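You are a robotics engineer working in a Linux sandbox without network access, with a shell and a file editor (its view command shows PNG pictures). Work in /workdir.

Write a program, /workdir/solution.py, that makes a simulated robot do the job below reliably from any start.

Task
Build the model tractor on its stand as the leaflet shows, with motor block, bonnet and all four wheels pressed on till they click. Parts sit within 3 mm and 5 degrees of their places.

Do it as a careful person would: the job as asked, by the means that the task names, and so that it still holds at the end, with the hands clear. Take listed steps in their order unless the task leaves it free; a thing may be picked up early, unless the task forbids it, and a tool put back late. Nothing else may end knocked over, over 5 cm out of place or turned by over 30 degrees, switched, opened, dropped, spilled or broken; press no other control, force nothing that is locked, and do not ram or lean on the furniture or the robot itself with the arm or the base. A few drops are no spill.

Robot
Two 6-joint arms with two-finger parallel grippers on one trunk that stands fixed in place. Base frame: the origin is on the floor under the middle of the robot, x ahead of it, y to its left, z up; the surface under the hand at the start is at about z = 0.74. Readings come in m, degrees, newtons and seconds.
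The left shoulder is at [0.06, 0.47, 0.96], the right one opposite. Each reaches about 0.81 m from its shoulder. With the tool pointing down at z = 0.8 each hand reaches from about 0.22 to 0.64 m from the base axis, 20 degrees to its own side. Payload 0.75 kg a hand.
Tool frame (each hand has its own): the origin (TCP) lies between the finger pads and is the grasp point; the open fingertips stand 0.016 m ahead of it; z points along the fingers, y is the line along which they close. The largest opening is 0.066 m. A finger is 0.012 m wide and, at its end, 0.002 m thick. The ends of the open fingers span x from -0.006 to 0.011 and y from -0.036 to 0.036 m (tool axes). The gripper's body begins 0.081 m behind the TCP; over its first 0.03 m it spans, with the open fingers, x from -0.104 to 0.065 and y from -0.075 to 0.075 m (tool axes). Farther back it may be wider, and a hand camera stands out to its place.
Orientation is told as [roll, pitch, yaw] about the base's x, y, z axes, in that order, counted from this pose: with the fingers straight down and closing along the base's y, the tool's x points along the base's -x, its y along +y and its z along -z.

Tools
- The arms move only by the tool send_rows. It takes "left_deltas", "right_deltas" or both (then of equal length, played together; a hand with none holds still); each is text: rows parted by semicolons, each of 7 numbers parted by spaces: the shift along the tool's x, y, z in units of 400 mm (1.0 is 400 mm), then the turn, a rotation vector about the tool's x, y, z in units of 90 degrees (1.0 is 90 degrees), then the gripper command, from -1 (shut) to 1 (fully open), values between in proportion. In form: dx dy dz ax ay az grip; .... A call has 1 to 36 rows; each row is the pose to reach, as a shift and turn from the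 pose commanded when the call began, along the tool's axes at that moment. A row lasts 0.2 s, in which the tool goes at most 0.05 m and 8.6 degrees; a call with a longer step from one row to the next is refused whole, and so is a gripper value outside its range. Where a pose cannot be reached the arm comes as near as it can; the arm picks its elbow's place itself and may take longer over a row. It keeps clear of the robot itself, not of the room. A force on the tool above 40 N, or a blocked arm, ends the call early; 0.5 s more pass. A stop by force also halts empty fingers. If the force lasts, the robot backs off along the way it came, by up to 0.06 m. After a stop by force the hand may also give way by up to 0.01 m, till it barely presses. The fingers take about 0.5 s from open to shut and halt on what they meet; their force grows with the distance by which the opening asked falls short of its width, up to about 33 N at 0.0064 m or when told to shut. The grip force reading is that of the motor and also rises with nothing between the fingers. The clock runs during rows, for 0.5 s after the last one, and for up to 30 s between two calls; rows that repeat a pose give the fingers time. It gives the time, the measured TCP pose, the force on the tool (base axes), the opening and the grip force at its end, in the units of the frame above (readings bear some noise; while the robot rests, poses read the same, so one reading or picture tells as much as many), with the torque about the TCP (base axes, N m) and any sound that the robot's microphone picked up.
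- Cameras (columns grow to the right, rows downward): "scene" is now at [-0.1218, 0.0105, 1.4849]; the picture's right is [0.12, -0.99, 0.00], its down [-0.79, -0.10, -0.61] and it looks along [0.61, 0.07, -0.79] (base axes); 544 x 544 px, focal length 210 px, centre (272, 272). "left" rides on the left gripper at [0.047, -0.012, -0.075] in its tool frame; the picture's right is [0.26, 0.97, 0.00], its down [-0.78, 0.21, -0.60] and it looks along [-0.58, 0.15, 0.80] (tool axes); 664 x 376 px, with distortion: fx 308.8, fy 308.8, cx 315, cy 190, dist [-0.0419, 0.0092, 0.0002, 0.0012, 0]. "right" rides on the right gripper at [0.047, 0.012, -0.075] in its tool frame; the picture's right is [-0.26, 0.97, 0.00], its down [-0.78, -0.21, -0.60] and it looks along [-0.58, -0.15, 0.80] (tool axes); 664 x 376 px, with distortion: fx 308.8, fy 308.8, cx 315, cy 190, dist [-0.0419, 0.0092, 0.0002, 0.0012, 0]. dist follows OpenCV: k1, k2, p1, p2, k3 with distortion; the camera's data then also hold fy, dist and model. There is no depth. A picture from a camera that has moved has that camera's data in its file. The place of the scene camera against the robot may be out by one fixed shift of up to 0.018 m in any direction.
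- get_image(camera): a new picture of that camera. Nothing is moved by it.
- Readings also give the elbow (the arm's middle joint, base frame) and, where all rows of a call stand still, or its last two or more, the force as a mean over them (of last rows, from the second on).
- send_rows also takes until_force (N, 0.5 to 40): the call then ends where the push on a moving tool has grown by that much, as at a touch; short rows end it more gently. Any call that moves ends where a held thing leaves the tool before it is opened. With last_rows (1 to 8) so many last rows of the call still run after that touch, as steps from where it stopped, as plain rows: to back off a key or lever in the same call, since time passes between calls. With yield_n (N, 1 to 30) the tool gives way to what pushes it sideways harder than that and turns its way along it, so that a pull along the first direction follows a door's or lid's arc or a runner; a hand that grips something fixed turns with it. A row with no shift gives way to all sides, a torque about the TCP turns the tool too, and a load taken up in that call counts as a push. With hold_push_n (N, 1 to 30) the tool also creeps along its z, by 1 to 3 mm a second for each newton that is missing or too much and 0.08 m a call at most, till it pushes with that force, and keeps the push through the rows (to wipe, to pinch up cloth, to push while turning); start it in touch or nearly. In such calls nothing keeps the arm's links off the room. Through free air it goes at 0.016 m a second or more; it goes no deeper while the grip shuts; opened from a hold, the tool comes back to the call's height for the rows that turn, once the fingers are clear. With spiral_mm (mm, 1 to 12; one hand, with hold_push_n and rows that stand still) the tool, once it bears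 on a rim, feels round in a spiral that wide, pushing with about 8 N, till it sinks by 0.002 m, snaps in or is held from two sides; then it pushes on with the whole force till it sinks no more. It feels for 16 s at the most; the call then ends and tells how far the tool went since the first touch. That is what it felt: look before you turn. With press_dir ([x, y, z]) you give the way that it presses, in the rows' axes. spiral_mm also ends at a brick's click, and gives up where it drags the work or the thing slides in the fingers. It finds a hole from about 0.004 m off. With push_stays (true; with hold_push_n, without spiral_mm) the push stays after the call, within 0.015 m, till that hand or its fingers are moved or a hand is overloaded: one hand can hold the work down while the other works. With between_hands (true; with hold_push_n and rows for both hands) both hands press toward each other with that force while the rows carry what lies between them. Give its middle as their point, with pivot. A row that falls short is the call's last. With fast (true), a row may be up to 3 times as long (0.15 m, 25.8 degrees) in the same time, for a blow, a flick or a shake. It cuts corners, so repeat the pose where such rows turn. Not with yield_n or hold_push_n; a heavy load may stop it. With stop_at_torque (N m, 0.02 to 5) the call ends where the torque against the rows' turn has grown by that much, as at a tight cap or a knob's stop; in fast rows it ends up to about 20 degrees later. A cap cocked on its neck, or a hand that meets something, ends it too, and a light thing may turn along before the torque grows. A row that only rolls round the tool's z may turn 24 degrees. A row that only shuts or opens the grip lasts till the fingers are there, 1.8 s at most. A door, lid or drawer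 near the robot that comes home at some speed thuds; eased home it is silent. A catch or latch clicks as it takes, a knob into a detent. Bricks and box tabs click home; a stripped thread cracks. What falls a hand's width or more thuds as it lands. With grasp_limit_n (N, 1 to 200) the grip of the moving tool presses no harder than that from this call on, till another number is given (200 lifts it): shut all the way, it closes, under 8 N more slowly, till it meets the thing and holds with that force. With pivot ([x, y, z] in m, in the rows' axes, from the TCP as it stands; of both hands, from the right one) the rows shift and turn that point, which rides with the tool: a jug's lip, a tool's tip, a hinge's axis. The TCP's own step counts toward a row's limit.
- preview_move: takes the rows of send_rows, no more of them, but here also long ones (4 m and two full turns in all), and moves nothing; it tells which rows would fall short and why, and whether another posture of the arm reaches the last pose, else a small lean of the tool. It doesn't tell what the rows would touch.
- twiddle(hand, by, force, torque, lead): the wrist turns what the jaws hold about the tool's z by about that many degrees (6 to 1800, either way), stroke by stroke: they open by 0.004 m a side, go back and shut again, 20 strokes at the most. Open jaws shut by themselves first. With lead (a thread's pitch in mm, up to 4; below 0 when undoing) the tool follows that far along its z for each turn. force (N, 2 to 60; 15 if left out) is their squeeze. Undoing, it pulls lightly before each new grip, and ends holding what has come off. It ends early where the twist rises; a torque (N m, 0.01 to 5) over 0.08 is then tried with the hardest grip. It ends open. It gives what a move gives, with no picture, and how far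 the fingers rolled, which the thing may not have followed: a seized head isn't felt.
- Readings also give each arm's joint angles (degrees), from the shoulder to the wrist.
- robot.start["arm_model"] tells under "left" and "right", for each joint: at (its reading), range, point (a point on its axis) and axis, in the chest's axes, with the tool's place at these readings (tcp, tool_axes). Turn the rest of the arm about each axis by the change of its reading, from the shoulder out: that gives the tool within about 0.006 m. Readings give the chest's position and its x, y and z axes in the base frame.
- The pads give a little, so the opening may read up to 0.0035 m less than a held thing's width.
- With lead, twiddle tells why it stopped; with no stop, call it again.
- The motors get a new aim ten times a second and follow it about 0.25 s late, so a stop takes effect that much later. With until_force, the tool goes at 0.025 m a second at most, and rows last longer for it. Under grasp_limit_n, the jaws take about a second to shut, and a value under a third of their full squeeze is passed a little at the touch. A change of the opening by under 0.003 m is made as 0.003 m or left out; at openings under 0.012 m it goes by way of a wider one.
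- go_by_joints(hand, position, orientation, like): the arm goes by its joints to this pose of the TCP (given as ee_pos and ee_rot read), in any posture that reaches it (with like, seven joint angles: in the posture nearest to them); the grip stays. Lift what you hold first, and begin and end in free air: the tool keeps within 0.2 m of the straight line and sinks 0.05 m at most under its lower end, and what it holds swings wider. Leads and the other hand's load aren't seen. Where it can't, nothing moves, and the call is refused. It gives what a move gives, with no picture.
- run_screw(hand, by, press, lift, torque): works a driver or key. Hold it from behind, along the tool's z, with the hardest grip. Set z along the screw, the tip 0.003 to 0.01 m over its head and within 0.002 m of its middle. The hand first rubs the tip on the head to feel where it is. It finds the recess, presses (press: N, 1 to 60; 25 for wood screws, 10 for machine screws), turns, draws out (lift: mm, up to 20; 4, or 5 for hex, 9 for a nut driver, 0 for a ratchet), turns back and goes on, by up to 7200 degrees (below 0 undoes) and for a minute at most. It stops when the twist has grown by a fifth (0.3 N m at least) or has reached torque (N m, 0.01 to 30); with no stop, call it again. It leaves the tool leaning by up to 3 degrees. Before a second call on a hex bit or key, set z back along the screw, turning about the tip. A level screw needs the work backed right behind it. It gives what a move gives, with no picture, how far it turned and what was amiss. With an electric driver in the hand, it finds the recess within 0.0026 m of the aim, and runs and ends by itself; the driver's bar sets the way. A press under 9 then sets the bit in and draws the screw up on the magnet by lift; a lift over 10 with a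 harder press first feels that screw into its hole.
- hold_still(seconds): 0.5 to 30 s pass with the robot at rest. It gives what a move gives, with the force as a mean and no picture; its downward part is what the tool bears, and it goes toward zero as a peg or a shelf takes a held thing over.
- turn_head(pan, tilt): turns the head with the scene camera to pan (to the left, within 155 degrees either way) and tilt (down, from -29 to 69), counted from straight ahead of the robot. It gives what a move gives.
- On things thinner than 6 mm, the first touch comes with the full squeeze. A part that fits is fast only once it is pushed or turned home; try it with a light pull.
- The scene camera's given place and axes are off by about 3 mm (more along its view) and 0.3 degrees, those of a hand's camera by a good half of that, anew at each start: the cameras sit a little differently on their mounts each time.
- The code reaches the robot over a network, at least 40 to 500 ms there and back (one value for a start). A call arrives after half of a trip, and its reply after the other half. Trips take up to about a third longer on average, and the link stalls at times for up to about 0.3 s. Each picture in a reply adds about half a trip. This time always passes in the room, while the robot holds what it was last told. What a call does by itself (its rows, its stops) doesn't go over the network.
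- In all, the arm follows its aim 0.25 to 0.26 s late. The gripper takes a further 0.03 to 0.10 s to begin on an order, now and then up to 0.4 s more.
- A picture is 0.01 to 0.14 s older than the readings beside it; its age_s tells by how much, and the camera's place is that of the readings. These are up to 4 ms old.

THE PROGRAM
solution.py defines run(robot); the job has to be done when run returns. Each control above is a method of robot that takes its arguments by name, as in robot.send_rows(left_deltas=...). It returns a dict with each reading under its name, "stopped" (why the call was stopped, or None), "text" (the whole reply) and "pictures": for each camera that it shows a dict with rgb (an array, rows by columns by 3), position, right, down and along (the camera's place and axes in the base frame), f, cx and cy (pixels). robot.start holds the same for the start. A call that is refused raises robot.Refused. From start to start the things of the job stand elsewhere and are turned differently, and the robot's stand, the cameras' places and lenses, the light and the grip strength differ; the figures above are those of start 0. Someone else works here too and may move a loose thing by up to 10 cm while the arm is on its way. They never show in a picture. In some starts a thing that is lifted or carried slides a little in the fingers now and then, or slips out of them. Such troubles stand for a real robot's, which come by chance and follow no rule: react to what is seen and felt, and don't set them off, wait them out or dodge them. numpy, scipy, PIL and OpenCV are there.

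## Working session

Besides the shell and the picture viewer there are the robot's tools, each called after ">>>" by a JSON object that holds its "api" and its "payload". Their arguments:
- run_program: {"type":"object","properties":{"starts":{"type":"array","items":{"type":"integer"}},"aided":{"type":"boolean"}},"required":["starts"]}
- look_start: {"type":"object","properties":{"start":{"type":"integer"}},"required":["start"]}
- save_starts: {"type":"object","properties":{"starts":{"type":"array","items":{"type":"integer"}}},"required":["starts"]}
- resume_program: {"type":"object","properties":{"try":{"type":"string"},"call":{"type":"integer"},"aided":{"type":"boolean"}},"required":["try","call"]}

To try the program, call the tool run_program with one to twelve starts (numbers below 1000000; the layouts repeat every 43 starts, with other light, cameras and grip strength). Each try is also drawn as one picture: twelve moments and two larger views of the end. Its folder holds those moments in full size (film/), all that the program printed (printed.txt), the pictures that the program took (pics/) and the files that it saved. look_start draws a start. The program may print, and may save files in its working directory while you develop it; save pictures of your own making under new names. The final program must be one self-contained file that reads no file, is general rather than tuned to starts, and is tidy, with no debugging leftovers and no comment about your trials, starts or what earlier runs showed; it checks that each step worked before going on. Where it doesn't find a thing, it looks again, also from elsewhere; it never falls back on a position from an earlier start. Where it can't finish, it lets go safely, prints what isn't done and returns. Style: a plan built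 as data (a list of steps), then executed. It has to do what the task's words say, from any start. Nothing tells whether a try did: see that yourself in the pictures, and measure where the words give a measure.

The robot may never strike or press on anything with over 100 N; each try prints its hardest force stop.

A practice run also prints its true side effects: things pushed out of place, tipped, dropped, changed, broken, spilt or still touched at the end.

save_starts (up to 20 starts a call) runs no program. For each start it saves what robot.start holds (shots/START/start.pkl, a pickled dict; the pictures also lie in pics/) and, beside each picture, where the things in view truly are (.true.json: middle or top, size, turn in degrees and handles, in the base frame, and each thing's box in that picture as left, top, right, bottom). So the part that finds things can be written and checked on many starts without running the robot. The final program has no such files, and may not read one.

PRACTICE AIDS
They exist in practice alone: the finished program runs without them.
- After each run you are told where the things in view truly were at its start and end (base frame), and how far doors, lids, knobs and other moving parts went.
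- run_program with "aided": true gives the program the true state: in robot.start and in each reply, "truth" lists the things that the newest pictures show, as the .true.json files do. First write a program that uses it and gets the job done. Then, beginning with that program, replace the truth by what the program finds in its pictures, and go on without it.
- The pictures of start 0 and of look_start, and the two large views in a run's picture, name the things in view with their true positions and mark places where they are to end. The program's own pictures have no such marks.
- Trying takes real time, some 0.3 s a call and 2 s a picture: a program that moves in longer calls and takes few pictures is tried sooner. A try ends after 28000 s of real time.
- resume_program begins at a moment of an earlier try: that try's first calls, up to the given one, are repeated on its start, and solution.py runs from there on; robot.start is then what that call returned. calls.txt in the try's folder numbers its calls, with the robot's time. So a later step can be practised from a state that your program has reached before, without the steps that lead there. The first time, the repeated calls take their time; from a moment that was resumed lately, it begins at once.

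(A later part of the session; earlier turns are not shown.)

```bash
cd /workdir && cat src/d_vision.py src/f_kit.py
```

```text
# ---------------------------------------------------------------- pictures

TABLE, BOARD = 740.0, 749.0


class Picture:
    """A camera picture with its lens, its colours measured against white, and where it was taken from."""

    def __init__(self, data):
        self.rgb = np.array(data['rgb'], np.float32)
        self.height, self.width = self.rgb.shape[:2]
        self.focal = data['f']
        self.matrix = np.array([[data['f'], 0, data['cx']], [0, data.get('fy', data['f']), data['cy']], [0, 0, 1.0]])
        self.lens = np.array(data.get('dist', np.zeros(5)), float)
        self.read_pose = squared_up([data['right'], data['down'], data['along']], np.array(data['position']) * 1000)
        self.pose = self.read_pose
        self.white = np.full(3, 200.0, np.float32)
        self.blocked = np.full((self.height, self.width), np.inf, np.float32)

    def project(self, points):
        """Pixels of points given in the camera's axes."""
        flat = points[..., :2] / np.maximum(points[..., 2:], 1.0)
        x, y = flat[..., 0], flat[..., 1]
        k1, k2, p1, p2, k3 = self.lens
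        r = np.minimum(x * x + y * y, 3.0)
        swell = 1 + r * (k1 + r * (k2 + r * k3))
        bent = np.stack([x * swell + 2 * p1 * x * y + p2 * (r + 2 * x * x),
                         y * swell + 2 * p2 * x * y + p1 * (r + 2 * y * y)], -1)
        return bent * self.matrix.diagonal()[:2] + self.matrix[:2, 2]

    def rays(self, pixels):
        flat = cv2.undistortPoints(np.asarray(pixels, float).reshape(-1, 1, 2), self.matrix, self.lens)[:, 0]
        return unit(np.c_[flat, np.ones(len(flat))])

    def shows(self, pixels, distance=1000.0, margin=3):
        """Which pixels lie in the picture and, at that distance, are not behind anything known."""
        u = np.clip(np.rint(pixels[..., 0]).astype(int), 0, self.width - 1)
        v = np.clip(np.rint(pixels[..., 1]).astype(int), 0, self.height - 1)
        inside = (u >= margin) & (u < self.width - margin) & (v >= margin) & (v < self.height - margin)
        return inside & (self.blocked[v, u] > distance)

    def block(self, model, where):
        """Notes how far away a known thing is in each pixel that it covers."""
        in_camera = inverse(self.pose) @ where
        corners = self.project(apply(in_camera, model.corners))
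        left, top = np.maximum(corners.min(0) - 8, 0).astype(int)
        right, bottom = np.minimum(corners.max(0) + 8, (self.width, self.height)).astype(int)
        if right > left + 2 and bottom > top + 2 and apply(in_camera, model.corners)[:, 2].max() > 0:
            grid = np.mgrid[top:bottom:2, left:right:2][::-1].transpose(1, 2, 0) + 0.5
            depth = model.cast(inverse(in_camera)[:3, 3], self.rays(grid) @ in_camera[:3, :3])[0].astype(np.float32)
            depth = depth.reshape(grid.shape[:2]).repeat(2, 0).repeat(2, 1)[:bottom - top, :right - left]
            patch = self.blocked[top:bottom, left:right]
            np.minimum(patch, cv2.erode(depth, np.ones((5, 5))), out=patch)

    def without(self, things):
        """A copy in which these things count as blocking the view."""
        picture = copy.copy(self)
        picture.blocked = self.blocked.copy()
        for thing in things:
            picture.block(thing.model.without_plate, thing.pose)
        return picture

    @cached_property
    def relief(self):
        """How much brighter each pixel is than its surroundings, in the channel that is the last to be clipped."""
        blue = self.rgb[..., 2]
        around = cv2.medianBlur(blue[::4, ::4].clip(0, 255).astype(np.uint8), 25)
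        return np.log((blue + 10) / (cv2.resize(around, blue.shape[::-1]).astype(np.float32) + 10)).clip(-0.3, 0.3)

    def pixels_of(self, points):
        return self.project(apply(inverse(self.pose), points))

    def ground(self, pixels, height=TABLE):
        """Where the rays through these pixels meet a level plane."""
        rays = self.rays(pixels) @ self.pose[:3, :3].T
        return self.pose[:3, 3] + rays * ((height - self.pose[2, 3]) / np.minimum(rays[:, 2:], -0.01))

    def grid(self, step):
        return np.mgrid[step // 2:self.height:step, step // 2:self.width:step][::-1].transpose(1, 2, 0)

    def sample(self, pixels):
        return cv2.remap(self.rgb, pixels.astype(np.float32), None, cv2.INTER_LINEAR, borderMode=cv2.BORDER_REPLICATE)

    def restore_red(self):
        """Where the red is clipped, gives warm colours the red that goes with their green and blue."""
        red, green, blue = np.moveaxis(self.rgb / self.white, -1, 0)
        warmth = np.clip(0.6 * np.log((green + 0.05) / (blue + 0.05)), 0, 0.15)
        clipped = np.clip((self.rgb[..., 0] - 238) / 10, 0, 1)
        self.rgb[..., 0] += clipped * np.maximum(green * np.exp(warmth) - red, 0) * self.white[0]

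    def tones(self, rgb):
        """Log brightness and two log colour ratios against white."""
        r, g, b = np.moveaxis(np.log((rgb + 6) / (self.white + 6) + 0.03), -1, 0)
        return np.stack([(r + g + b) / 3, r - g, g - b], -1)


def likeness(tones, colours, shade=0.0):
    """From 0 to 1: how well tones fit the colours with these indices, which may lie in some shade."""
    miss = tones - COLOUR_MEANS[colours]
    miss[..., 0] -= np.clip(miss[..., 0], -shade, 0)
    miss /= COLOUR_SPREADS[colours]
    return (1 + (miss * miss).sum(-1) / 8) ** -3


def colour_evidence(tones):
    """For each colour, the log odds against the table, the boards and the stand's plate. Cream may look just like a board."""
    fits = likeness(tones[..., None, :], np.arange(len(COLOURS))) * COLOUR_PEAKS
    plate = np.array(COLOUR_NAMES) == 'blue'
    ground = np.maximum(fits[..., -2:].max(-1, keepdims=True), fits[..., plate] * ~plate)
    odds = np.log((fits + 0.02) / (ground + 0.02)).astype(np.float32)
    odds[..., CREAM] = odds[..., CREAM].clip(-0.2)
    return odds


@dataclass
class Edges:
    """Visible edge points of a model, in its own axes, with the colours on either side."""
    points: np.ndarray
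    across: np.ndarray
    inner: np.ndarray
    outer: np.ndarray
    trust: np.ndarray
    source: tuple


def visible_edges(picture, model, in_camera, others=(), spacing=3.0):
    """others: (model, pose in the camera) of things that may hide the model or lie behind it."""
    eye = inverse(in_camera)[:3, 3]
    points, across, outline, edge, share = model.edges(eye, spacing / picture.focal)
    seen = apply(in_camera, points)
    keep = picture.shows(picture.project(seen), np.linalg.norm(seen, axis=1) - 1.5) & (seen[:, 2] > 25)
    points, across, outline, edge, share = (a[keep] for a in (points, across, outline, edge, share))
    owner = model.owner[edge]
    rays = points + across * 0.2 - eye
    distance = np.linalg.norm(rays, axis=1)
    rays = unit(rays)
    depth, hit, normal = model.cast(eye, rays, owner)
    inner, outer = model.colours[owner], np.where(hit < 0, -1, model.colours[hit])
    for other, other_in_camera in others:
        relative = inverse(other_in_camera) @ in_camera
        other_depth, other_hit, _ = other.cast(apply(relative, eye), rays @ relative[:3, :3].T)
        outer = np.where(other_depth < depth, other.colours[other_hit], outer)
        depth = np.minimum(depth, other_depth)
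    outer = np.where(outline, outer, inner)
    flush = np.einsum('eij,ej->ei', model.sides[edge], normal).max(1) > 0.9
    seam = outline & (outer == inner) & (depth < distance + 1.5) & flush
    keep = (depth > distance - 0.8 - model.radii[owner]) & ~seam
    trust = np.where(outer == inner, np.where(outline, 0.5, 0.35), 1.0)
    return Edges(points[keep], across[keep], inner[keep], outer[keep], trust[keep], (edge[keep], share[keep]))


def match_edges(picture, edges, in_camera, span):
    """Seeks each edge within span pixels across itself. Gives the offsets, their worth and their Jacobian."""
    seen = apply(in_camera, edges.points)
    pixels = picture.project(seen)
    nudged = [picture.project(seen + axis * 0.01) for axis in in_camera[:3, :3].T]
    moves = (np.stack(nudged, -1) - pixels[..., None]) / 0.01
    sight = unit(edges.points - inverse(in_camera)[:3, 3])
    along = unit(np.einsum('nij,nj->ni', moves, np.cross(sight, edges.across)))
    normal = along[:, ::-1] * [1, -1]
    normal *= np.sign(np.einsum('ni,nij,nj->n', normal, moves, edges.across))[:, None]
    steps = np.arange(-span - 3, span + 4)
    line = pixels[:, None] + normal[:, None] * steps[:, None]
    rgb = sum(picture.sample(line + along[:, None] * side) for side in (-1.2, 0, 1.2)) / 3
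    slope = np.linalg.norm(rgb[:, 2:] - rgb[:, :-2], axis=2)[:, 1:-1]
    before, here, after = slope[:, :-2], slope[:, 1:-1], slope[:, 2:]
    fine = 0.5 * (before - after) / np.minimum(before - 2 * here + after, -1e-6)
    offsets = steps[3:-3] + np.clip(fine, -0.5, 0.5)
    contrast = here / (rgb[:, 3:-3].mean(2) + 40)
    worth = contrast ** 2 / (contrast ** 2 + 0.15 ** 2) * ((here >= before) & (here > after))
    tones = picture.tones(rgb)
    inside = likeness(tones, edges.inner[:, None], 0.7)
    outside = np.where(edges.outer[:, None] < 0, 1 - 0.8 * likeness(tones, edges.inner[:, None]),
                       likeness(tones, edges.outer[:, None], 0.7))
    worth *= (0.1 + 0.9 * np.sqrt(inside[:, 1:-5])) * (0.1 + 0.9 * np.sqrt(outside[:, 5:-1]))
    worth *= picture.shows(line[:, 3:-3], np.linalg.norm(seen, axis=1)[:, None] - 1.5)
    best = (worth * np.exp(-(offsets / span) ** 2)).argmax(1)
    rows = np.arange(len(best))
    gradient = np.einsum('ni,nij->nj', normal, moves)
    return offsets[rows, best], worth[rows, best], np.c_[gradient, np.cross(edges.points, gradient)]


@dataclass
class Fit:
    """A model's pose in the camera, how firmly the edges hold it, and the share of them that was found."""
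    in_camera: np.ndarray
    information: np.ndarray
    support: float
    edges: int


def fit_edges(picture, model, expected, covariance, spans, start=None, others=(), more_pictures=()):
    """Draws the model onto the picture's edges, held toward the expected pose by the covariance."""
    fit = Fit(expected if start is None else start, np.zeros((6, 6)), 0.0, 0)
    prior = np.linalg.inv(covariance)
    for span in spans:
        matches = []
        for view in (picture, *more_pictures):
            in_view = inverse(view.pose) @ picture.pose @ fit.in_camera
            edges = visible_edges(view, model, in_view, others)
            if len(edges.points) >= 8:
                matches.append((*match_edges(view, edges, in_view, span), edges.trust))
        if not matches:
            return Fit(fit.in_camera, np.zeros((6, 6)), 0.0, 0)
        offsets, worth, jacobian, trust = map(np.concatenate, zip(*matches))
        worth = worth * trust
        pull = prior @ untwist(inverse(fit.in_camera) @ expected)
        step = np.zeros(6)
        for pass_number in range(1, 6):
            weights = worth / (1 + ((offsets - jacobian @ step) / max(0.8, span / pass_number)) ** 2) ** 2
            weights *= 2 / np.sqrt(1 + weights.sum() / 4)
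            information = (jacobian.T * weights) @ jacobian
            step = np.linalg.solve(information + prior + spread(0.1, 60), (jacobian.T * weights) @ offsets + pull)
        found = worth * np.exp(-(offsets - jacobian @ step) ** 2 / 1.5)
        fit = Fit(fit.in_camera @ twist(step), information, found.sum() / trust.sum(), len(worth))
    return fit


# ---------------------------------------------------------------- searching a picture


def edge_field(image, scale):
    """Edge strength from 0 to 1 as a vector at twice the edge's angle."""
    across, down = (cv2.Sobel(image, cv2.CV_32F, dx, 1 - dx, scale=0.25) for dx in (1, 0))
    strength = (across * across + down * down).sum(2) + scale ** 2
    return np.dstack([(across * across - down * down).sum(2), 2 * (across * down).sum(2)]) / strength[..., None]


class Window:
    """The picture round one line of sight, as evidence for each colour and for edges."""

    def __init__(self, picture, centre, half_width, cell):
        self.axes, self.cell = swing(Z, unit(centre)), float(cell)
        self.half, self.pitch = int(half_width / cell), cell / np.linalg.norm(centre)
        steps = np.arange(-self.half, self.half + 1) * self.pitch
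        self.rays = apply(self.axes, unit(np.dstack([*np.meshgrid(steps, steps), np.ones((len(steps),) * 2)])))
        pixels = picture.project(self.rays * 1000)
        blurred = cv2.GaussianBlur(picture.rgb, (0, 0), max(0.5, 0.45 * self.pitch * picture.focal))
        rgb = cv2.remap(blurred, pixels.astype(np.float32), None, cv2.INTER_LINEAR)
        shown = cv2.erode(picture.shows(pixels, np.linalg.norm(centre) + 150).astype(np.float32), None)[..., None]
        self.evidence = colour_evidence(picture.tones(rgb)) * shown
        self.edges = cv2.GaussianBlur(edge_field(np.log(rgb + 40), 0.15) * shown, (0, 0), 0.7)
        self.relief = cv2.remap(picture.relief, pixels.astype(np.float32), None, cv2.INTER_LINEAR) * shown[..., 0]
        self.up = picture.pose[2, :3]

    def match(self, model, in_camera, slide=True):
        """The best score for the model, slid across the window if asked, and its pose there."""
        middle = apply(in_camera, model.middle)
        reach = min(self.half, int(model.reach / np.linalg.norm(middle) / self.pitch) + 3) if slide else self.half
        if slide:
            in_camera = swing(unit(middle), self.axes[:3, 2]) @ in_camera
        rays = self.rays[self.half - reach:self.half + reach + 1, self.half - reach:self.half + reach + 1]
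        _, hit, normal = model.cast(inverse(in_camera)[:3, 3], rays.reshape(-1, 3) @ in_camera[:3, :3])
        colour = np.where(hit < 0, -1, model.colours[hit]).reshape(rays.shape[:2])
        used = np.unique(model.colours)
        layers = (colour[..., None] == used).astype(np.float32)
        drawing = np.dstack([layers, 0.25 * normal.reshape(rays.shape) * (colour[..., None] >= 0)]).astype(np.float32)
        template = np.dstack([layers * self.cell ** 2, edge_field(drawing, 0.4) * self.cell * 12])
        image = np.dstack([self.evidence[..., used], self.edges])
        if model.main_colour == CREAM:
            shading = (colour == CREAM) * (normal @ (self.up @ in_camera[:3, :3]) - 0.35).reshape(colour.shape)
            template = np.dstack([template, (shading * self.cell ** 2 * 12).astype(np.float32)])
            image = np.dstack([image, self.relief])
        scores = sum(cv2.matchTemplate(image[..., i], template[..., i], cv2.TM_CCORR) for i in range(image.shape[2]))
        row, column = np.unravel_index(scores.argmax(), scores.shape)
        return scores.max(), swing(self.axes[:3, 2], self.rays[row + reach, column + reach]) @ in_camera


# ---------------------------------------------------------------- the parts and how they can be held


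FINGERTIP = np.array([3.0, 0, 16.4])
PAD = FINGERTIP - list(itertools.product((-3, 0, 3), [0], range(3, 13)))


def closing_along(axis, along):
    """The turn of a tool whose fingers close along the axis and point along the other way."""
    return pose(np.array([np.cross(axis, along), axis, along]).T)


@dataclass
class Grip:
    """Two faces of a part that the fingers can take, and how much is to be said against them.
    A grip that is not fit for building serves only to turn the part over. step: the degrees between its directions."""
    middle: tuple
    axis: np.ndarray
    width: float
    cost: float = 0.0
    builds: bool = True
    step: int = 15


@dataclass(eq=False)
class Grasp:
    """A grip from one direction: tool is the tool's pose in the part's axes."""
    tool: np.ndarray
    width: float
    cost: float
    builds: bool


@dataclass(eq=False)
class Kind:
    """turns: how many turns about its z leave the part looking the same. travel: how far it goes onto its pegs.
    contrast: how well its edges show against a board. showing: the height at which it stands out most from above."""
    name: str
    model: Model
    grips: list
    turns: int = 1
    travel: float = 8.0
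    clicks: bool = False
    contrast: float = 1.0
    showing: float = 8.0

    @cached_property
    def likenesses(self):
        return np.array([turn(Z, 360 * count / self.turns) for count in range(self.turns)])

    @cached_property
    def grasps(self):
        grasps, shell = [], self.model.shell
        directions = [(grip, degrees) for grip in self.grips for degrees in range(0, 360, grip.step)]
        for (grip, degrees), side, (depth, shallow) in itertools.product(directions, SIDES, ((5.0, 0), (0.0, 5), (-5.0, 15))):
            middle, axis, width = grip.middle, grip.axis, grip.width
            along = apply(turn(axis, degrees), X if axis is Z else Z)
            tool = shift(*middle) @ closing_along(side * axis, along) @ shift(*Z * depth - FINGERTIP)
            if max(self.model.distance(apply(tool, PAD + Y * pad * width / 2)).min() for pad in SIDES) > 2.3:
                continue
            body, closed, opened = apply(inverse(tool), shell), hand_model(width), hand_model(min(WIDEST, width + 8))
            if all(closed.distance(body + X * aside).min() > -1.2 for aside in (2, -2)) and all(
                    opened.distance(body + Z * back).min() > 1.5 for back in (10, 22)):
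                grasps.append(Grasp(tool, width, grip.cost + shallow, grip.builds))
        return grasps

    @cached_property
    def tools(self):
        return np.array([grasp.tool for grasp in self.grasps])

    @lru_cache(maxsize=None)
    def clearances(self, up):
        """For each likeness and grasp, how far the hand stays above the table when the part lies this way up."""
        ups = np.einsum('i,lij,gjk->lgk', up, self.likenesses[:, :3, :3], self.tools[:, :3])
        lowest = [(ups[:, index, :3] @ hand_model(min(WIDEST, grasp.width + 8)).extremes.T).min(1)
                  for index, grasp in enumerate(self.grasps)]
        return np.where(ups[..., 2] < -0.3, np.transpose(lowest) + ups[..., 3] - (self.model.extremes @ up).min(), -np.inf)

    @cached_property
    def sockets(self):
        return [middle for solid, middle in zip(self.model.solids, self.model.middles) if middle[2] < 0 and solid.colour == 'black']

    @cached_property
    def centre_of_mass(self):
        axes = [np.linspace(low, high, 25) for low, high in zip(self.model.extremes.min(0), self.model.extremes.max(0))]
        grid = np.array(np.meshgrid(*axes)).reshape(3, -1).T
        return grid[self.model.distance(grid) < 0].mean(0)

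    @cached_property
    def rests(self):
        """The turns in which the part can lie on a table, each with the angle by which it may be tipped."""
        ways = unit(np.array([[np.cos(t), np.sin(t)] for t in np.radians(np.arange(0, 360, 5))]))
        rests = []
        for down in np.vstack([np.eye(3), -np.eye(3), self.model.hull.equations[:, :3]]):
            lying = swing(down, -Z)
            points = apply(lying, self.model.extremes - self.centre_of_mass)
            rise = points[:, 2] - points[:, 2].min()
            margin = (points[rise < 0.4, :2] @ ways.T).max(0).min()
            rests.append((lying, np.degrees(np.arctan2(margin, -points[:, 2].min()))))
        distinct = []
        for lying, tipping in sorted(rests, key=lambda rest: -rest[1] - 3 * (abs(rest[0][2, :3]).max() > 0.9999)):
            if tipping > 4.5 and all(angle(lying[2, :3], (known @ like)[2, :3]) > 25
                                   for known, _ in distinct for like in self.likenesses):
                distinct.append((lying, tipping))
        return distinct

    @cached_property
    def flips(self):
        """The turns about its middle after which the part fills much the same space and may be mistaken for itself."""
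        body = self.model.shell[::5]
        turns = [shift(*self.centre_of_mass) @ pose(turned) @ shift(*-self.centre_of_mass)
                 for turned in Rotation.create_group('O').as_matrix()]
        return self.unlike([flip for flip in turns if np.mean(self.model.distance(apply(flip, body)) > 3) < 0.25], 10)

    def alike(self, where, others, degrees):
        """Whether the part at this pose is turned much as at another one, or at one of several."""
        traces = np.einsum('aij,bij->ab', (where @ self.likenesses)[:, :3, :3], np.reshape(others, (-1, 4, 4))[:, :3, :3])
        return traces.max(initial=-1) >= 1 + 2 * np.cos(np.radians(degrees))

    def unlike(self, poses, degrees):
        """Leaves out each pose that is turned like an earlier one."""
        kept = []
        for where in poses:
            if not self.alike(where, kept, degrees):
                kept.append(where)
        return kept

    def standing(self, turned, x, y, floor):
        """The pose with that turn in which the part's middle is over x, y and it touches the floor."""
        middle = apply(turned, self.model.middle)
        return shift(x - middle[0], y - middle[1], floor - apply(turned, self.model.extremes)[:, 2].min()) @ turned


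ROUND = 24

CHASSIS = Kind('chassis', Model(chassis()), [Grip((-19, 0, 72), Y, 30), Grip((14, 0, 60), Y, 26)])
MOTOR = Kind('motor block', Model(motor()), [Grip((2, 0, 15), Y, 27), Grip((0, 0, 14), X, 58, 15, False),
                                             Grip((0, 0, 15), Z, 30, 0, False)], travel=9.0, clicks=True)
GRILLE = Kind('grille', Model(grille()), [Grip((-6.5, 0, 22), Y, 30), Grip((-4, 0, 12), Y, 30, 5), Grip((-3, 0, 27), Y, 30, 20),
                                          Grip((0, 0, 15), X, 16, 0, False), Grip((0, 0, 15), Z, 30, 0, False)],
              contrast=0.7, showing=26.0)
DASH = Kind('dash', Model(dash()), [Grip((0, 0, 19), Y, 30), Grip((0, 0, 18), X, 20, 3)])
BONNET = Kind('bonnet', Model(bonnet()), [Grip((-5, 0, 7), Y, 33), Grip((0, 0, 7), Z, 14, 0, False)], travel=10.0, clicks=True)
REAR_WHEEL = Kind('rear wheel', Model(rear_wheel()), [Grip((29, 0, 10.5), Z, 21)], ROUND, 16.5, True)
FRONT_WHEEL = Kind('front wheel', Model(front_wheel()), [Grip((0, 0, 6.5), Y, 48), Grip((14, 0, 6.5), Z, 13, 10)], ROUND, 9.6, True)
BALLAST = Kind('ballast', Model(ballast()), [Grip((0, 0, 11), Y, 34), Grip((4, 0, 11), Y, 34, 6), Grip((0, 0, 11), X, 18),
                                             Grip((0, 0, 9), Z, 18, 0, False)], 2)
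SEAT = Kind('seat', Model(seat()), [Grip((-2, 0, 16), Y, 30), Grip((0, 0, 14), X, 27, 20)])
MUDGUARD = Kind('mudguard', Model(mudguard()), [Grip((0, -0.5, 10), X, 28, step=5), Grip((0, 16, 26), X, 56, 90),
                                                Grip((0, 16, 30), Y, 18, 70)])
ROLL_BAR = Kind('roll bar', Model(roll_bar()), [Grip((0, 0, 58), Y, 49, 15), Grip((0, 0, 29), Y, 38, 5), Grip((0, 0, 6), Y, 38),
                                                Grip((0, 0, 6), X, 10)], 2)
STEERING_WHEEL = Kind('steering wheel', Model(steering_wheel()), [Grip((0, 0, 15), Y, 33)], ROUND)
AIR_CLEANER = Kind('air cleaner', Model(air_cleaner()), [Grip((0, 0, 17), Y, 16)], ROUND)
EXHAUST = Kind('exhaust', Model(exhaust()), [Grip((0, 0, 20), Y, 12)], ROUND, showing=22.0)
WHEELS, PRESSED_AT_ONCE = (REAR_WHEEL, FRONT_WHEEL), (MOTOR, BONNET)
EASIEST_FIRST = [REAR_WHEEL, FRONT_WHEEL, BONNET, MUDGUARD, DASH, BALLAST, AIR_CLEANER, SEAT, MOTOR, ROLL_BAR, STEERING_WHEEL,
                 GRILLE, EXHAUST]


class Thing(Frame):
    """The chassis or one part. place: where on the chassis it has been fitted. caught: whether it has clicked.
    source: where it was picked up. shunned: the grasps with which it could not be fitted.
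    misses: the points where it was sought in vain. doubts: the ways round, in its own axes, in which it did not go on."""

    def __init__(self, belief, kind):
        super().__init__(belief, None, np.eye(4), spread(1, 1))
        self.kind, self.model, self.found, self.caught = kind, kind.model, False, False
        self.place = self.source = self.taken_by = None
        self.held_gap, self.failures, self.shunned, self.misses, self.doubts = 0.0, 0, [], [], []

    def misses_near(self, where):
        return sum(np.linalg.norm((apply(where, self.model.middle) - miss)[:2]) < 25 for miss in self.misses)

    def credit(self, where):
        """Less than one if the part did not go on when it was taken to lie this way round."""
        return 0.7 ** sum(self.kind.alike(where, self.pose @ doubt, 40) for doubt in self.doubts)

    @property
    def middle(self):
        return apply(self.pose, self.model.middle)

    @property
    def on_edge(self):
        return self.kind in WHEELS and abs(self.pose[2, 2]) < 0.2

    @property
    def grasp(self):
        """How the hand holds the thing at present."""
        return replace(self.taken_by, tool=inverse(self.local))

    @property
    def level(self):
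        """The base's axes at the thing's middle."""
        return shift(*self.middle)
```

```bash
cd /workdir && cat src/e_arms.py src/g_space.py
```

```text
# ---------------------------------------------------------------- the arms


def about(axis, radians):
    c, s = np.cos(radians), np.sin(radians)
    return np.array([[[1, 0, 0], [0, c, -s], [0, s, c]], [[c, 0, s], [0, 1, 0], [-s, 0, c]],
                     [[c, -s, 0], [s, c, 0], [0, 0, 1]]][axis])


class Linkage:
    """An arm's geometry: waist, shoulder, elbow and a wrist of three joints. Angles are in radians."""
    JOINTS = ((2, -1), (1, 1), (1, 1), (0, -1), (1, 1), (0, -1))
    DRIVEN = [0, 1, 3, 4, 5, 6]
    MARGINS = np.radians([3, 2.5, 4, 8, 8, 8])
    FLANGE = np.array([-Z, Y, X]).T
    BULK = Model(hand(40)[-4:]).corners

    def __init__(self, model, chest):
        points = apply(chest, np.array(model['point']) * 1000)
        tool = chest @ squared_up(model['tool_axes'], np.array(model['tcp']) * 1000)
        self.base = shift(*points[1])
        self.upper, self.fore, self.hand = np.linalg.norm(np.diff([*points[[1, 3, 5]], tool[:3, 3]], axis=0), axis=1)
        room = np.radians(np.array(model['range']) - np.array(model['at'])[:, None])[self.DRIVEN]
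        axes = np.array(model['axis'])[self.DRIVEN] @ chest[:3, :3].T
        room *= np.sign((self.motion(self.angles(tool))[1][3:].T * axes).sum(1))[:, None]
        self.lowest, self.highest = np.sort(self.angles(tool)[:, None] + room).T

    @property
    def shoulder(self):
        return self.base[:3, 3]

    def tool(self, angles):
        return self.motion(angles)[0]

    def motion(self, angles):
        """The tool's pose, and how it shifts and turns in the base frame with each joint."""
        rotation, place, axes, pivots = self.base[:3, :3], self.shoulder, [], []
        for (axis, sign), value, length in zip(self.JOINTS, angles, (0, self.upper, self.fore, 0, 0, self.hand)):
            axes.append(rotation[:, axis] * sign)
            pivots.append(place)
            rotation = rotation @ about(axis, sign * value)
            place = place + rotation[:, 0] * length
        return pose(rotation @ self.FLANGE, place), np.c_[np.cross(axes, place - pivots), axes].T

    def wrist(self, tool):
        return (tool[..., :3, 3] - self.hand * tool[..., :3, 2] - self.shoulder) @ self.base[:3, :3]

    def angles(self, tool):
        """The joint angles for one pose or for an array of poses."""
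        x, y, z = np.moveaxis(self.wrist(tool), -1, 0)
        a, b = self.upper, self.fore
        bend = np.arccos(np.clip((x * x + y * y + z * z - a * a - b * b) / (2 * a * b), -1, 1))
        waist = np.arctan2(y, x)
        pitch = bend - np.arctan2(z, np.hypot(x, y)) - np.arctan2(b * np.sin(bend), a + b * np.cos(bend))
        cw, sw, cp, sp = np.cos(waist), np.sin(waist), np.cos(pitch), np.sin(pitch)
        forearm = np.stack([cw * cp, sw * cp, -sp, -sw, cw, 0 * cw, cw * sp, sw * sp, cp], -1).reshape(*x.shape, 3, 3)
        n = forearm @ self.base[:3, :3].T @ tool[..., :3, :3] @ self.FLANGE.T
        return np.stack([-waist, pitch - bend, bend, -np.arctan2(n[..., 1, 0], -n[..., 2, 0]),
                         np.arccos(np.clip(n[..., 0, 0], -1, 1)), -np.arctan2(n[..., 0, 1], n[..., 0, 2])], -1)

    def spare(self, tool):
        """How far poses lie inside the arm's reach: in mm of stretch or from its platform, or in half degrees of a joint."""
        angles, stretch = self.angles(tool), np.linalg.norm(self.wrist(tool), axis=-1)
        joints = (np.minimum(angles - self.lowest, self.highest - angles) - self.MARGINS).min(-1)
        joints = np.minimum(joints, angles[..., 4] - 0.2)
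        x, z = (tool[..., row, :3] @ self.BULK.T + tool[..., row, 3:] for row in (0, 2))
        platform = np.maximum(x - 190, z - 900).min(-1)
        return np.min([stretch - 200, self.upper + self.fore - 9 - stretch, np.degrees(joints) * 2, platform], axis=0)

    def reaches(self, tool):
        return self.spare(tool) > 0


# ---------------------------------------------------------------- what the robot believes


class Belief:
    """A Kalman filter over the arms' errors, the cameras' mounts and the poses of the things."""
    SIZE = 180

    def __init__(self):
        self.members = []
        self.covariance = np.zeros((self.SIZE, self.SIZE))

    def enrol(self, member, covariance):
        first = self.members[-1].slot.stop if self.members else 0
        member.belief, member.slot = self, slice(first, first + len(covariance))
        self.members.append(member)
        self.covariance[member.slot, member.slot] = covariance

    def rewrite(self, slot, rows, noise):
        """Makes one member's error a linear function of all errors, plus fresh noise."""
        change = np.eye(self.SIZE)
        change[slot] = rows
        self.covariance = change @ self.covariance @ change.T
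        self.covariance[slot, slot] += noise

    def relation(self, viewer, frame):
        """The pose of frame in viewer, its covariance and how it depends on all errors."""
        viewer_pose, viewer_rows = viewer.linearised() if viewer else (np.eye(4), np.zeros((6, self.SIZE)))
        frame_pose, frame_rows = frame.linearised()
        relative = inverse(viewer_pose) @ frame_pose
        rows = frame_rows - adjoint(inverse(relative)) @ viewer_rows
        return relative, rows @ self.covariance @ rows.T + spread(0.05, 0.03), rows

    def absorb(self, viewer, frame, fit):
        """Takes in a fit that was made against the relation of these two."""
        expected, prior, rows = self.relation(viewer, frame)
        gain = self.covariance @ rows.T @ np.linalg.inv(prior)
        posterior = np.linalg.inv(np.linalg.inv(prior) + fit.information)
        self.covariance = self.covariance - gain @ (prior - posterior) @ gain.T
        self.covariance = (self.covariance + self.covariance.T) / 2
        corrections = gain @ untwist(inverse(expected) @ fit.in_camera)
        for member in self.members:
            member.correct(corrections[member.slot])

    def constrain(self, viewer, frame, jacobian, misses, spreads):
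        """Takes in that some measures of the frame's pose in viewer should grow by misses."""
        expected, prior, _ = self.relation(viewer, frame)
        weighted = np.transpose(jacobian) / np.square(spreads)
        step = np.linalg.solve(np.linalg.inv(prior) + weighted @ jacobian, weighted @ misses)
        self.absorb(viewer, frame, Fit(expected @ twist(step), weighted @ jacobian, 1.0, 0))


class Frame:
    """An estimated pose that rides on a parent (an arm or another frame) or stands on the table."""

    def __init__(self, belief, parent, local, covariance):
        self.parent, self.local = parent, local
        belief.enrol(self, covariance)

    @property
    def pose(self):
        return self.parent.pose @ self.local if self.parent else self.local

    def linearised(self):
        rows = np.zeros((6, Belief.SIZE))
        if self.parent:
            rows = adjoint(inverse(self.local)) @ self.parent.linearised()[1]
        rows[:, self.slot] += np.eye(6)
        return self.pose, rows

    def correct(self, step):
        self.local = self.local @ twist(step)

    def own(self, covariance, axes):
        """A covariance that is given in other axes, in the frame's own."""
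        carry = adjoint(inverse(self.pose) @ axes)
        return carry @ covariance @ carry.T

    def loosen(self, covariance, axes):
        self.belief.covariance[self.slot, self.slot] += self.own(covariance, axes)

    def restart(self, parent, local, covariance, axes):
        self.parent, self.local = parent, local
        self.belief.rewrite(self.slot, 0, self.own(covariance, axes))

    def hand_to(self, parent):
        """The frame stays where it is and rides on another parent from now on."""
        where, rows = self.linearised()
        self.parent, self.local = parent, inverse(parent.pose) @ where if parent else where
        if parent:
            rows = rows - adjoint(inverse(self.local)) @ parent.linearised()[1]
        self.belief.rewrite(self.slot, rows, 0)


# ---------------------------------------------------------------- the robot

WIDEST = 66.0


def read_tool(readings, name):
    rotation = Rotation.from_euler('xyz', readings[name + '_ee_rot'], degrees=True).as_matrix()
    return pose(rotation @ np.diag([-1.0, 1, -1]), np.array(readings[name + '_ee_pos']) * 1000)


@lru_cache(maxsize=None)
def finger_model(gap):
    return Model(fingers(gap))


@lru_cache(maxsize=None)
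def hand_model(gap):
    return Model(hand(gap))


@lru_cache(maxsize=None)
def hand_cloud(gap):
    """Points round a hand, with a margin."""
    return np.vstack([hand_model(gap).shell[first::8] + 7 * way for first, way in enumerate((X, -X, Y, -Y, Z, -Z))])


class Arm(Linkage):
    """One arm as it truly stands: its base is a little off, and its joint angles are the read ones plus a fixed
    offset and a wobble that changes with posture. Readings and commands count in the nominal linkage."""
    OFFSET = np.radians([1.0, 1.0, 1.0, 3.5, 3.5, 3.5])
    WOBBLE = np.radians([0.04, 0.08, 0.1, 0.18, 0.18, 0.18])
    BASE = np.r_[4.0, 2.5, 1.5, np.radians([0.3, 0.5, 0.1])]
    STIFFNESS = np.array([70.0, 260, 240, 50, 70, 9.5]) * 1000
    # By how much each joint trails its command: alone, and for each mm of the lever by which the hand weighs on it.
    DROOP = np.radians([[0, 0.23, -0.07, 0, 0, 0], [0, 0.0028, 0.00135, 0.007, 0.002, 0]])
    FRICTION = np.radians([[0.07, 0.09, 0.22, 0.13, 0.18, 0.16], [0, 0.0015, 0.0007, 0, 0, 0]])

    def __init__(self, name, start, belief):
        geometry = start['arm_model'][name], squared_up(start['chest axes'], np.array(start['chest position']) * 1000)
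        super().__init__(*geometry)
        self.nominal, self.name, self.side = Linkage(*geometry), name, np.sign(self.shoulder[1])
        self.aim, self.aim_exact = read_tool(start, name), False
        self.read, self.gap = self.nominal.angles(self.aim), start[name + '_finger_gap'] * 1000
        self.errors, self.sense, self.trim = np.zeros((2, 6)), np.zeros(6), np.zeros(6)
        self.opening, self.cast = WIDEST, np.array([1.03, 1.0, 0.96])
        belief.enrol(self, np.diag(np.r_[self.OFFSET, self.WOBBLE, self.BASE] ** 2))
        self.mount = inverse(self.aim) @ Picture(start['pictures'][name]).read_pose
        self.camera = Frame(belief, self, self.mount, spread(1.7, 0.18))

    @property
    def joints(self):
        return self.read + self.errors.sum(0)

    @property
    def pose(self):
        return self.tool(self.joints)

    def linearised(self):
        tool, jacobian = self.motion(self.joints)
        rows = np.zeros((6, Belief.SIZE))
        rows[:, self.slot] = np.c_[np.tile(np.kron(np.eye(2), tool[:3, :3].T) @ jacobian, 2), adjoint(inverse(tool) @ self.base)]
        return tool, rows

    def correct(self, step):
        self.errors += step[:12].reshape(2, 6)
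        self.base = self.base @ twist(step[12:])

    def update(self, tool):
        """Takes in a new reading of the tool's pose."""
        read = self.nominal.angles(tool)
        kept = np.exp(-abs(read - self.read).sum())
        wobble = slice(self.slot.start + 6, self.slot.start + 12)
        self.belief.rewrite(wobble, np.eye(Belief.SIZE)[wobble] * kept, np.diag(self.WOBBLE ** 2) * (1 - kept ** 2))
        self.errors[1] *= kept
        self.read = read

    def lag(self, joints):
        """How far the joints trail their commands in this posture, given the sense in which each last turned."""
        tool, jacobian = self.motion(joints)
        lever = jacobian[2] + np.cross(jacobian[3:].T, -120 * tool[:3, 2])[:, 2]
        return self.DROOP[0] + self.DROOP[1] * lever + self.sense * (self.FRICTION[0] + self.FRICTION[1] * abs(lever))

    def orders_for(self, path):
        """The joint angles to command for a path. A first order takes up the slack of joints that turn round."""
        orders = []
        for before, joints in zip([self.joints] + path, path):
            turning, lag = np.clip((joints - before) / 0.008, -1, 1), self.lag(before)
            self.sense = self.sense + abs(turning) * (np.sign(turning) - self.sense)
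            slack = self.lag(before) - lag
            if not orders and abs(slack).max() > 0.005:
                orders.append(self.read + lag + self.trim + 0.8 * slack)
            orders.append(joints - self.errors.sum(0) + self.lag(joints) + self.trim)
        return orders

    def anchor(self):
        """Takes the present command as the one that holds the arm, free of contact, where it is."""
        self.trim = self.nominal.angles(self.aim) - self.read - self.lag(self.joints)

    def point_motion(self, point):
        """How a point in the tool shifts, and how the tool turns, with each joint."""
        tool, jacobian = self.motion(self.joints)
        return jacobian[:3] + np.cross(jacobian[3:].T, tool[:3, :3] @ point).T, jacobian[3:]

    def sag(self, force, point):
        """How far the soft joints must be commanded beyond their place to push with this force at a point in the tool."""
        return self.point_motion(point)[0].T @ force / self.STIFFNESS

    def sway(self, step, point, way):
        """Steps of waist and wrist, which stick least, that shift a point in the tool across the way."""
        shifts, turns = self.point_motion(point)
        across = np.eye(3) - np.outer(way, way)
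        system = np.vstack([across @ shifts, 0.3 * way @ shifts, 25 * turns, np.diag([10.0, 500, 500, 4, 4, 4])])
        return np.linalg.lstsq(system, np.r_[across @ step, np.zeros(10)], rcond=None)[0]

    def lose_aim(self, trailing=True):
        self.aim, self.aim_exact = self.nominal.tool(self.read + trailing * self.lag(self.joints)), False

    def rows(self, aims):
        steps = [untwist(inverse(self.aim) @ aim) / ([400] * 3 + [np.pi / 2] * 3) for aim in aims]
        return '; '.join(' '.join(f'{value:.6f}' for value in (*step, self.opening / WIDEST * 2 - 1)) for step in steps)

    def aims_through(self, orders, pace):
        """Commanded poses, one a row, along a path in joint space; pace is the longest step in mm.
        A quick motion waits a row at each corner, so as not to cut it."""
        aims, before = [], self.nominal.angles(self.aim)
        for order in orders:
            samples = [self.nominal.tool(joints) for joints in np.linspace(before, order, 5)]
            mm, degrees = 4 * np.max([apart(a, b) for a, b in zip(samples, samples[1:])], axis=0)
            count = max(1, int(np.ceil(max(mm / pace, degrees / 7.5, abs(order - before).max() / 0.2))))
            aims += [self.nominal.tool(joints) for joints in np.linspace(before, order, count + 1)[1:]]
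            aims += aims[-1:] * int(mm / count > 14)
            before = order
        return aims


class Rig:
    """The robot's controls, with the book-keeping that they need."""

    def __init__(self, robot):
        self.robot, self.belief, self.clicks = robot, Belief(), 0
        self.arms = self.left, self.right = [Arm(name, robot.start, self.belief) for name in ('left', 'right')]

    def other(self, arm):
        return self.right if arm is self.left else self.left

    def note(self, reply):
        """Takes in a reply. True if the motion fell short. A stop of either arm changes what both are commanded."""
        for arm in self.arms:
            arm.update(read_tool(reply, arm.name))
            arm.gap = reply[arm.name + '_finger_gap'] * 1000
            if 'now the measured one' in reply['text']:
                arm.lose_aim(trailing=False)
            elif f'{arm.name} hand out of reach' in reply['text']:
                arm.lose_aim()
        self.clicks += reply['text'].count('snap') + reply['text'].count('click')
        return bool(reply['stopped']) or 'out of reach' in reply['text']

    def play(self, plan, **manner):
        """Sends one arm or both through commanded poses, one a row. True if the motion fell short."""
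        for first in range(0, max(map(len, plan.values())), 36):
            pieces = {arm: aims[first:first + 36] for arm, aims in plan.items()}
            reply = self.robot.send_rows(**{arm.name + '_deltas': arm.rows(piece) for arm, piece in pieces.items()}, **manner)
            for arm, piece in pieces.items():
                arm.aim = piece[-1]
            if self.note(reply):
                return True
        return False

    def command(self, arm, orders, pace):
        aims = arm.aims_through(orders, pace)
        return self.play({arm: aims + aims[-1:]})

    def command_together(self, orders, rows=5):
        """Takes both arms, in step with each other, a short way to their joint angles."""
        ways = {arm: np.linspace(arm.nominal.angles(arm.aim), order, rows + 1)[1:] for arm, order in orders.items()}
        return self.play({arm: [arm.nominal.tool(joints) for joints in (*way, way[-1])] for arm, way in ways.items()})

    def grip(self, arm, opening):
        arm.opening = min(opening, WIDEST)
        self.play({arm: [arm.aim]})

    def resync(self, arm):
        """At first and after a stop the commanded pose is known only roughly; an absolute move in free air makes it exact."""
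        if not arm.aim_exact:
            angles = Rotation.from_matrix(arm.aim[:3, :3] @ np.diag([-1.0, 1, -1])).as_euler('xyz', degrees=True)
            with suppress(self.robot.Refused):
                reply = self.robot.go_by_joints(hand=arm.name, position=list(arm.aim[:3, 3] / 1000), orientation=list(angles))
                arm.aim_exact = not self.note(reply)

    def picture(self, arm):
        picture = Picture(self.robot.get_image(camera=arm.name)['pictures'][arm.name])
        arm.update(picture.read_pose @ inverse(arm.mount))
        return self.develop(arm, picture)

    def develop(self, arm, picture):
        """Gives a picture its pose, the fingers' place in it and the table's white."""
        picture.pose = arm.camera.pose
        picture.block(finger_model(round(arm.gap, 1)), arm.pose)
        picture.block(hand_model(round(self.other(arm).gap)), self.other(arm).pose)
        grid = picture.grid(6).reshape(-1, 2)
        x, y, _ = picture.ground(grid).T
        column, row = grid[picture.shows(grid) & (x > 260) & (x < 660) & (abs(y) < 480)].T
        if len(row) > 50:
            rgb = cv2.blur(picture.rgb, (3, 3))[row, column]
            red = rgb[:, 0] / arm.cast[0]
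            picture.white = (arm.cast * np.percentile(red[red > 0.5 * np.percentile(red, 93)], 60)).astype(np.float32)
            bright, red_over_green, green_over_blue = picture.tones(rgb).T
            table = rgb[(bright > -0.25) & (abs(red_over_green) < 0.08) & (abs(green_over_blue) < 0.1) & (rgb.max(1) < 250)]
            if len(table) > 100:
                arm.cast += (np.median(table / table[:, 1:2], axis=0) - arm.cast) * len(table) / (len(table) + 1000)
        picture.restore_red()
        return picture


# ---------------------------------------------------------------- free space

DOWN = pose(np.diag([-1.0, 1, -1]))
CELL = 3.0
CELLS = np.dstack(np.meshgrid(np.arange(160, 760, CELL), np.arange(-540, 540, CELL), indexing='ij'))


def cell_of(points):
    index = np.clip(np.rint((points[..., :2] - CELLS[0, 0]) / CELL), 0, np.array(CELLS.shape[:2]) - 1).astype(int)
    return index[..., 0], index[..., 1]


def pointing(azimuth, lean=0.0, roll=0.0):
    """The tool's turn: down, leaning toward the azimuth, then rolled about its own z."""
    return turn(Z, azimuth) @ turn(Y, -lean) @ DOWN @ turn(Z, roll)


def bearing(arm, point):
    return np.degrees(np.arctan2(*(point - arm.shoulder)[1::-1]))


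class Space:
    """What a hand and its load must keep clear of: a cloud of points, a height for each cell and a far limit."""

    def __init__(self, clouds, floor, far):
        self.points, self.floor, self.far = np.vstack([np.zeros((0, 3))] + clouds), floor, far

    def room(self, model, where):
        """How far the model is from touching anything, up to 15 mm."""
        corners = apply(where, model.corners)
        low, high = corners.min(0) - 15, corners.max(0) + 15
        near = self.points[((self.points > low) & (self.points < high)).all(1)]
        beyond = np.maximum(self.far - corners[:, 0] + 0.58 * (corners[:, 2] - TABLE), corners[:, 2] - 1080)
        return min(model.distance(apply(inverse(where), near)).min(initial=15), beyond.min(),
                   (corners[:, 2] - self.floor[cell_of(corners)]).min())

    def route(self, arm, goal, bodies):
        """Joint angles that lead to the goal, and by how much that way falls short of being roomy. If need be the
        hand backs out, rises over the things and comes in along its fingers. bodies: (model, pose in the tool)."""
        def room(tool):
            return min(self.room(model, tool @ offset) for model, offset in bodies)

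        def raised(tool, height):
            inward = unit((arm.shoulder - tool[:3, 3]) * [1, 1, 0])
            options = (moved(tool, Z * max(0, height - tool[2, 3]) + inward * mm) for mm in (0, 20, 45, 80))
            return next(filter(arm.reaches, options), tool)

        @lru_cache(maxsize=None)
        def shortfall(a, b):
            worst = 0.0
            for joints in np.linspace(a, b, 2 + int(abs(np.subtract(b, a)).max() / 0.045))[1:]:
                tool = arm.tool(joints)
                wanted = min(12, *(end - 1 + 0.1 * apart(tool, at)[0] for end, at in zip(rooms, ends)))
                free = room(tool)
                if free < min(wanted - 2, 3):
                    return np.inf
                worst = max(worst, wanted - free)
            return worst

        ends = start, _ = arm.pose, goal
        rooms, ways = [room(end) for end in ends], []
        exits = [[end, *filter(arm.reaches, (end @ shift(z=-35), end @ shift(z=-90)))] for end in ends]
        for out, back in itertools.product(*exits):
            low, high = sorted((out[2, 3], back[2, 3]))
            for height in (low, max(high, low + 40), 910, 960, 1010, 1060):
                tools = [start, out, raised(out, height), raised(back, height), back, goal]
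                tools = [start] + [b for a, b in zip(tools, tools[1:]) if not np.allclose(a, b)]
                length = sum(apart(a, b)[0] + 30 for a, b in zip(tools, tools[1:]))
                ways.append((length, [tuple(arm.angles(tool)) for tool in tools]))
        best = None, np.inf
        for _, corners in sorted(ways):
            worst = 0.0
            for leg in zip(corners, corners[1:]):
                worst = worst if worst >= best[1] else max(worst, shortfall(*leg))
            if worst < best[1]:
                best = list(np.array(corners[1:] or corners)), worst
            if worst < 1:
                break
        return best
```

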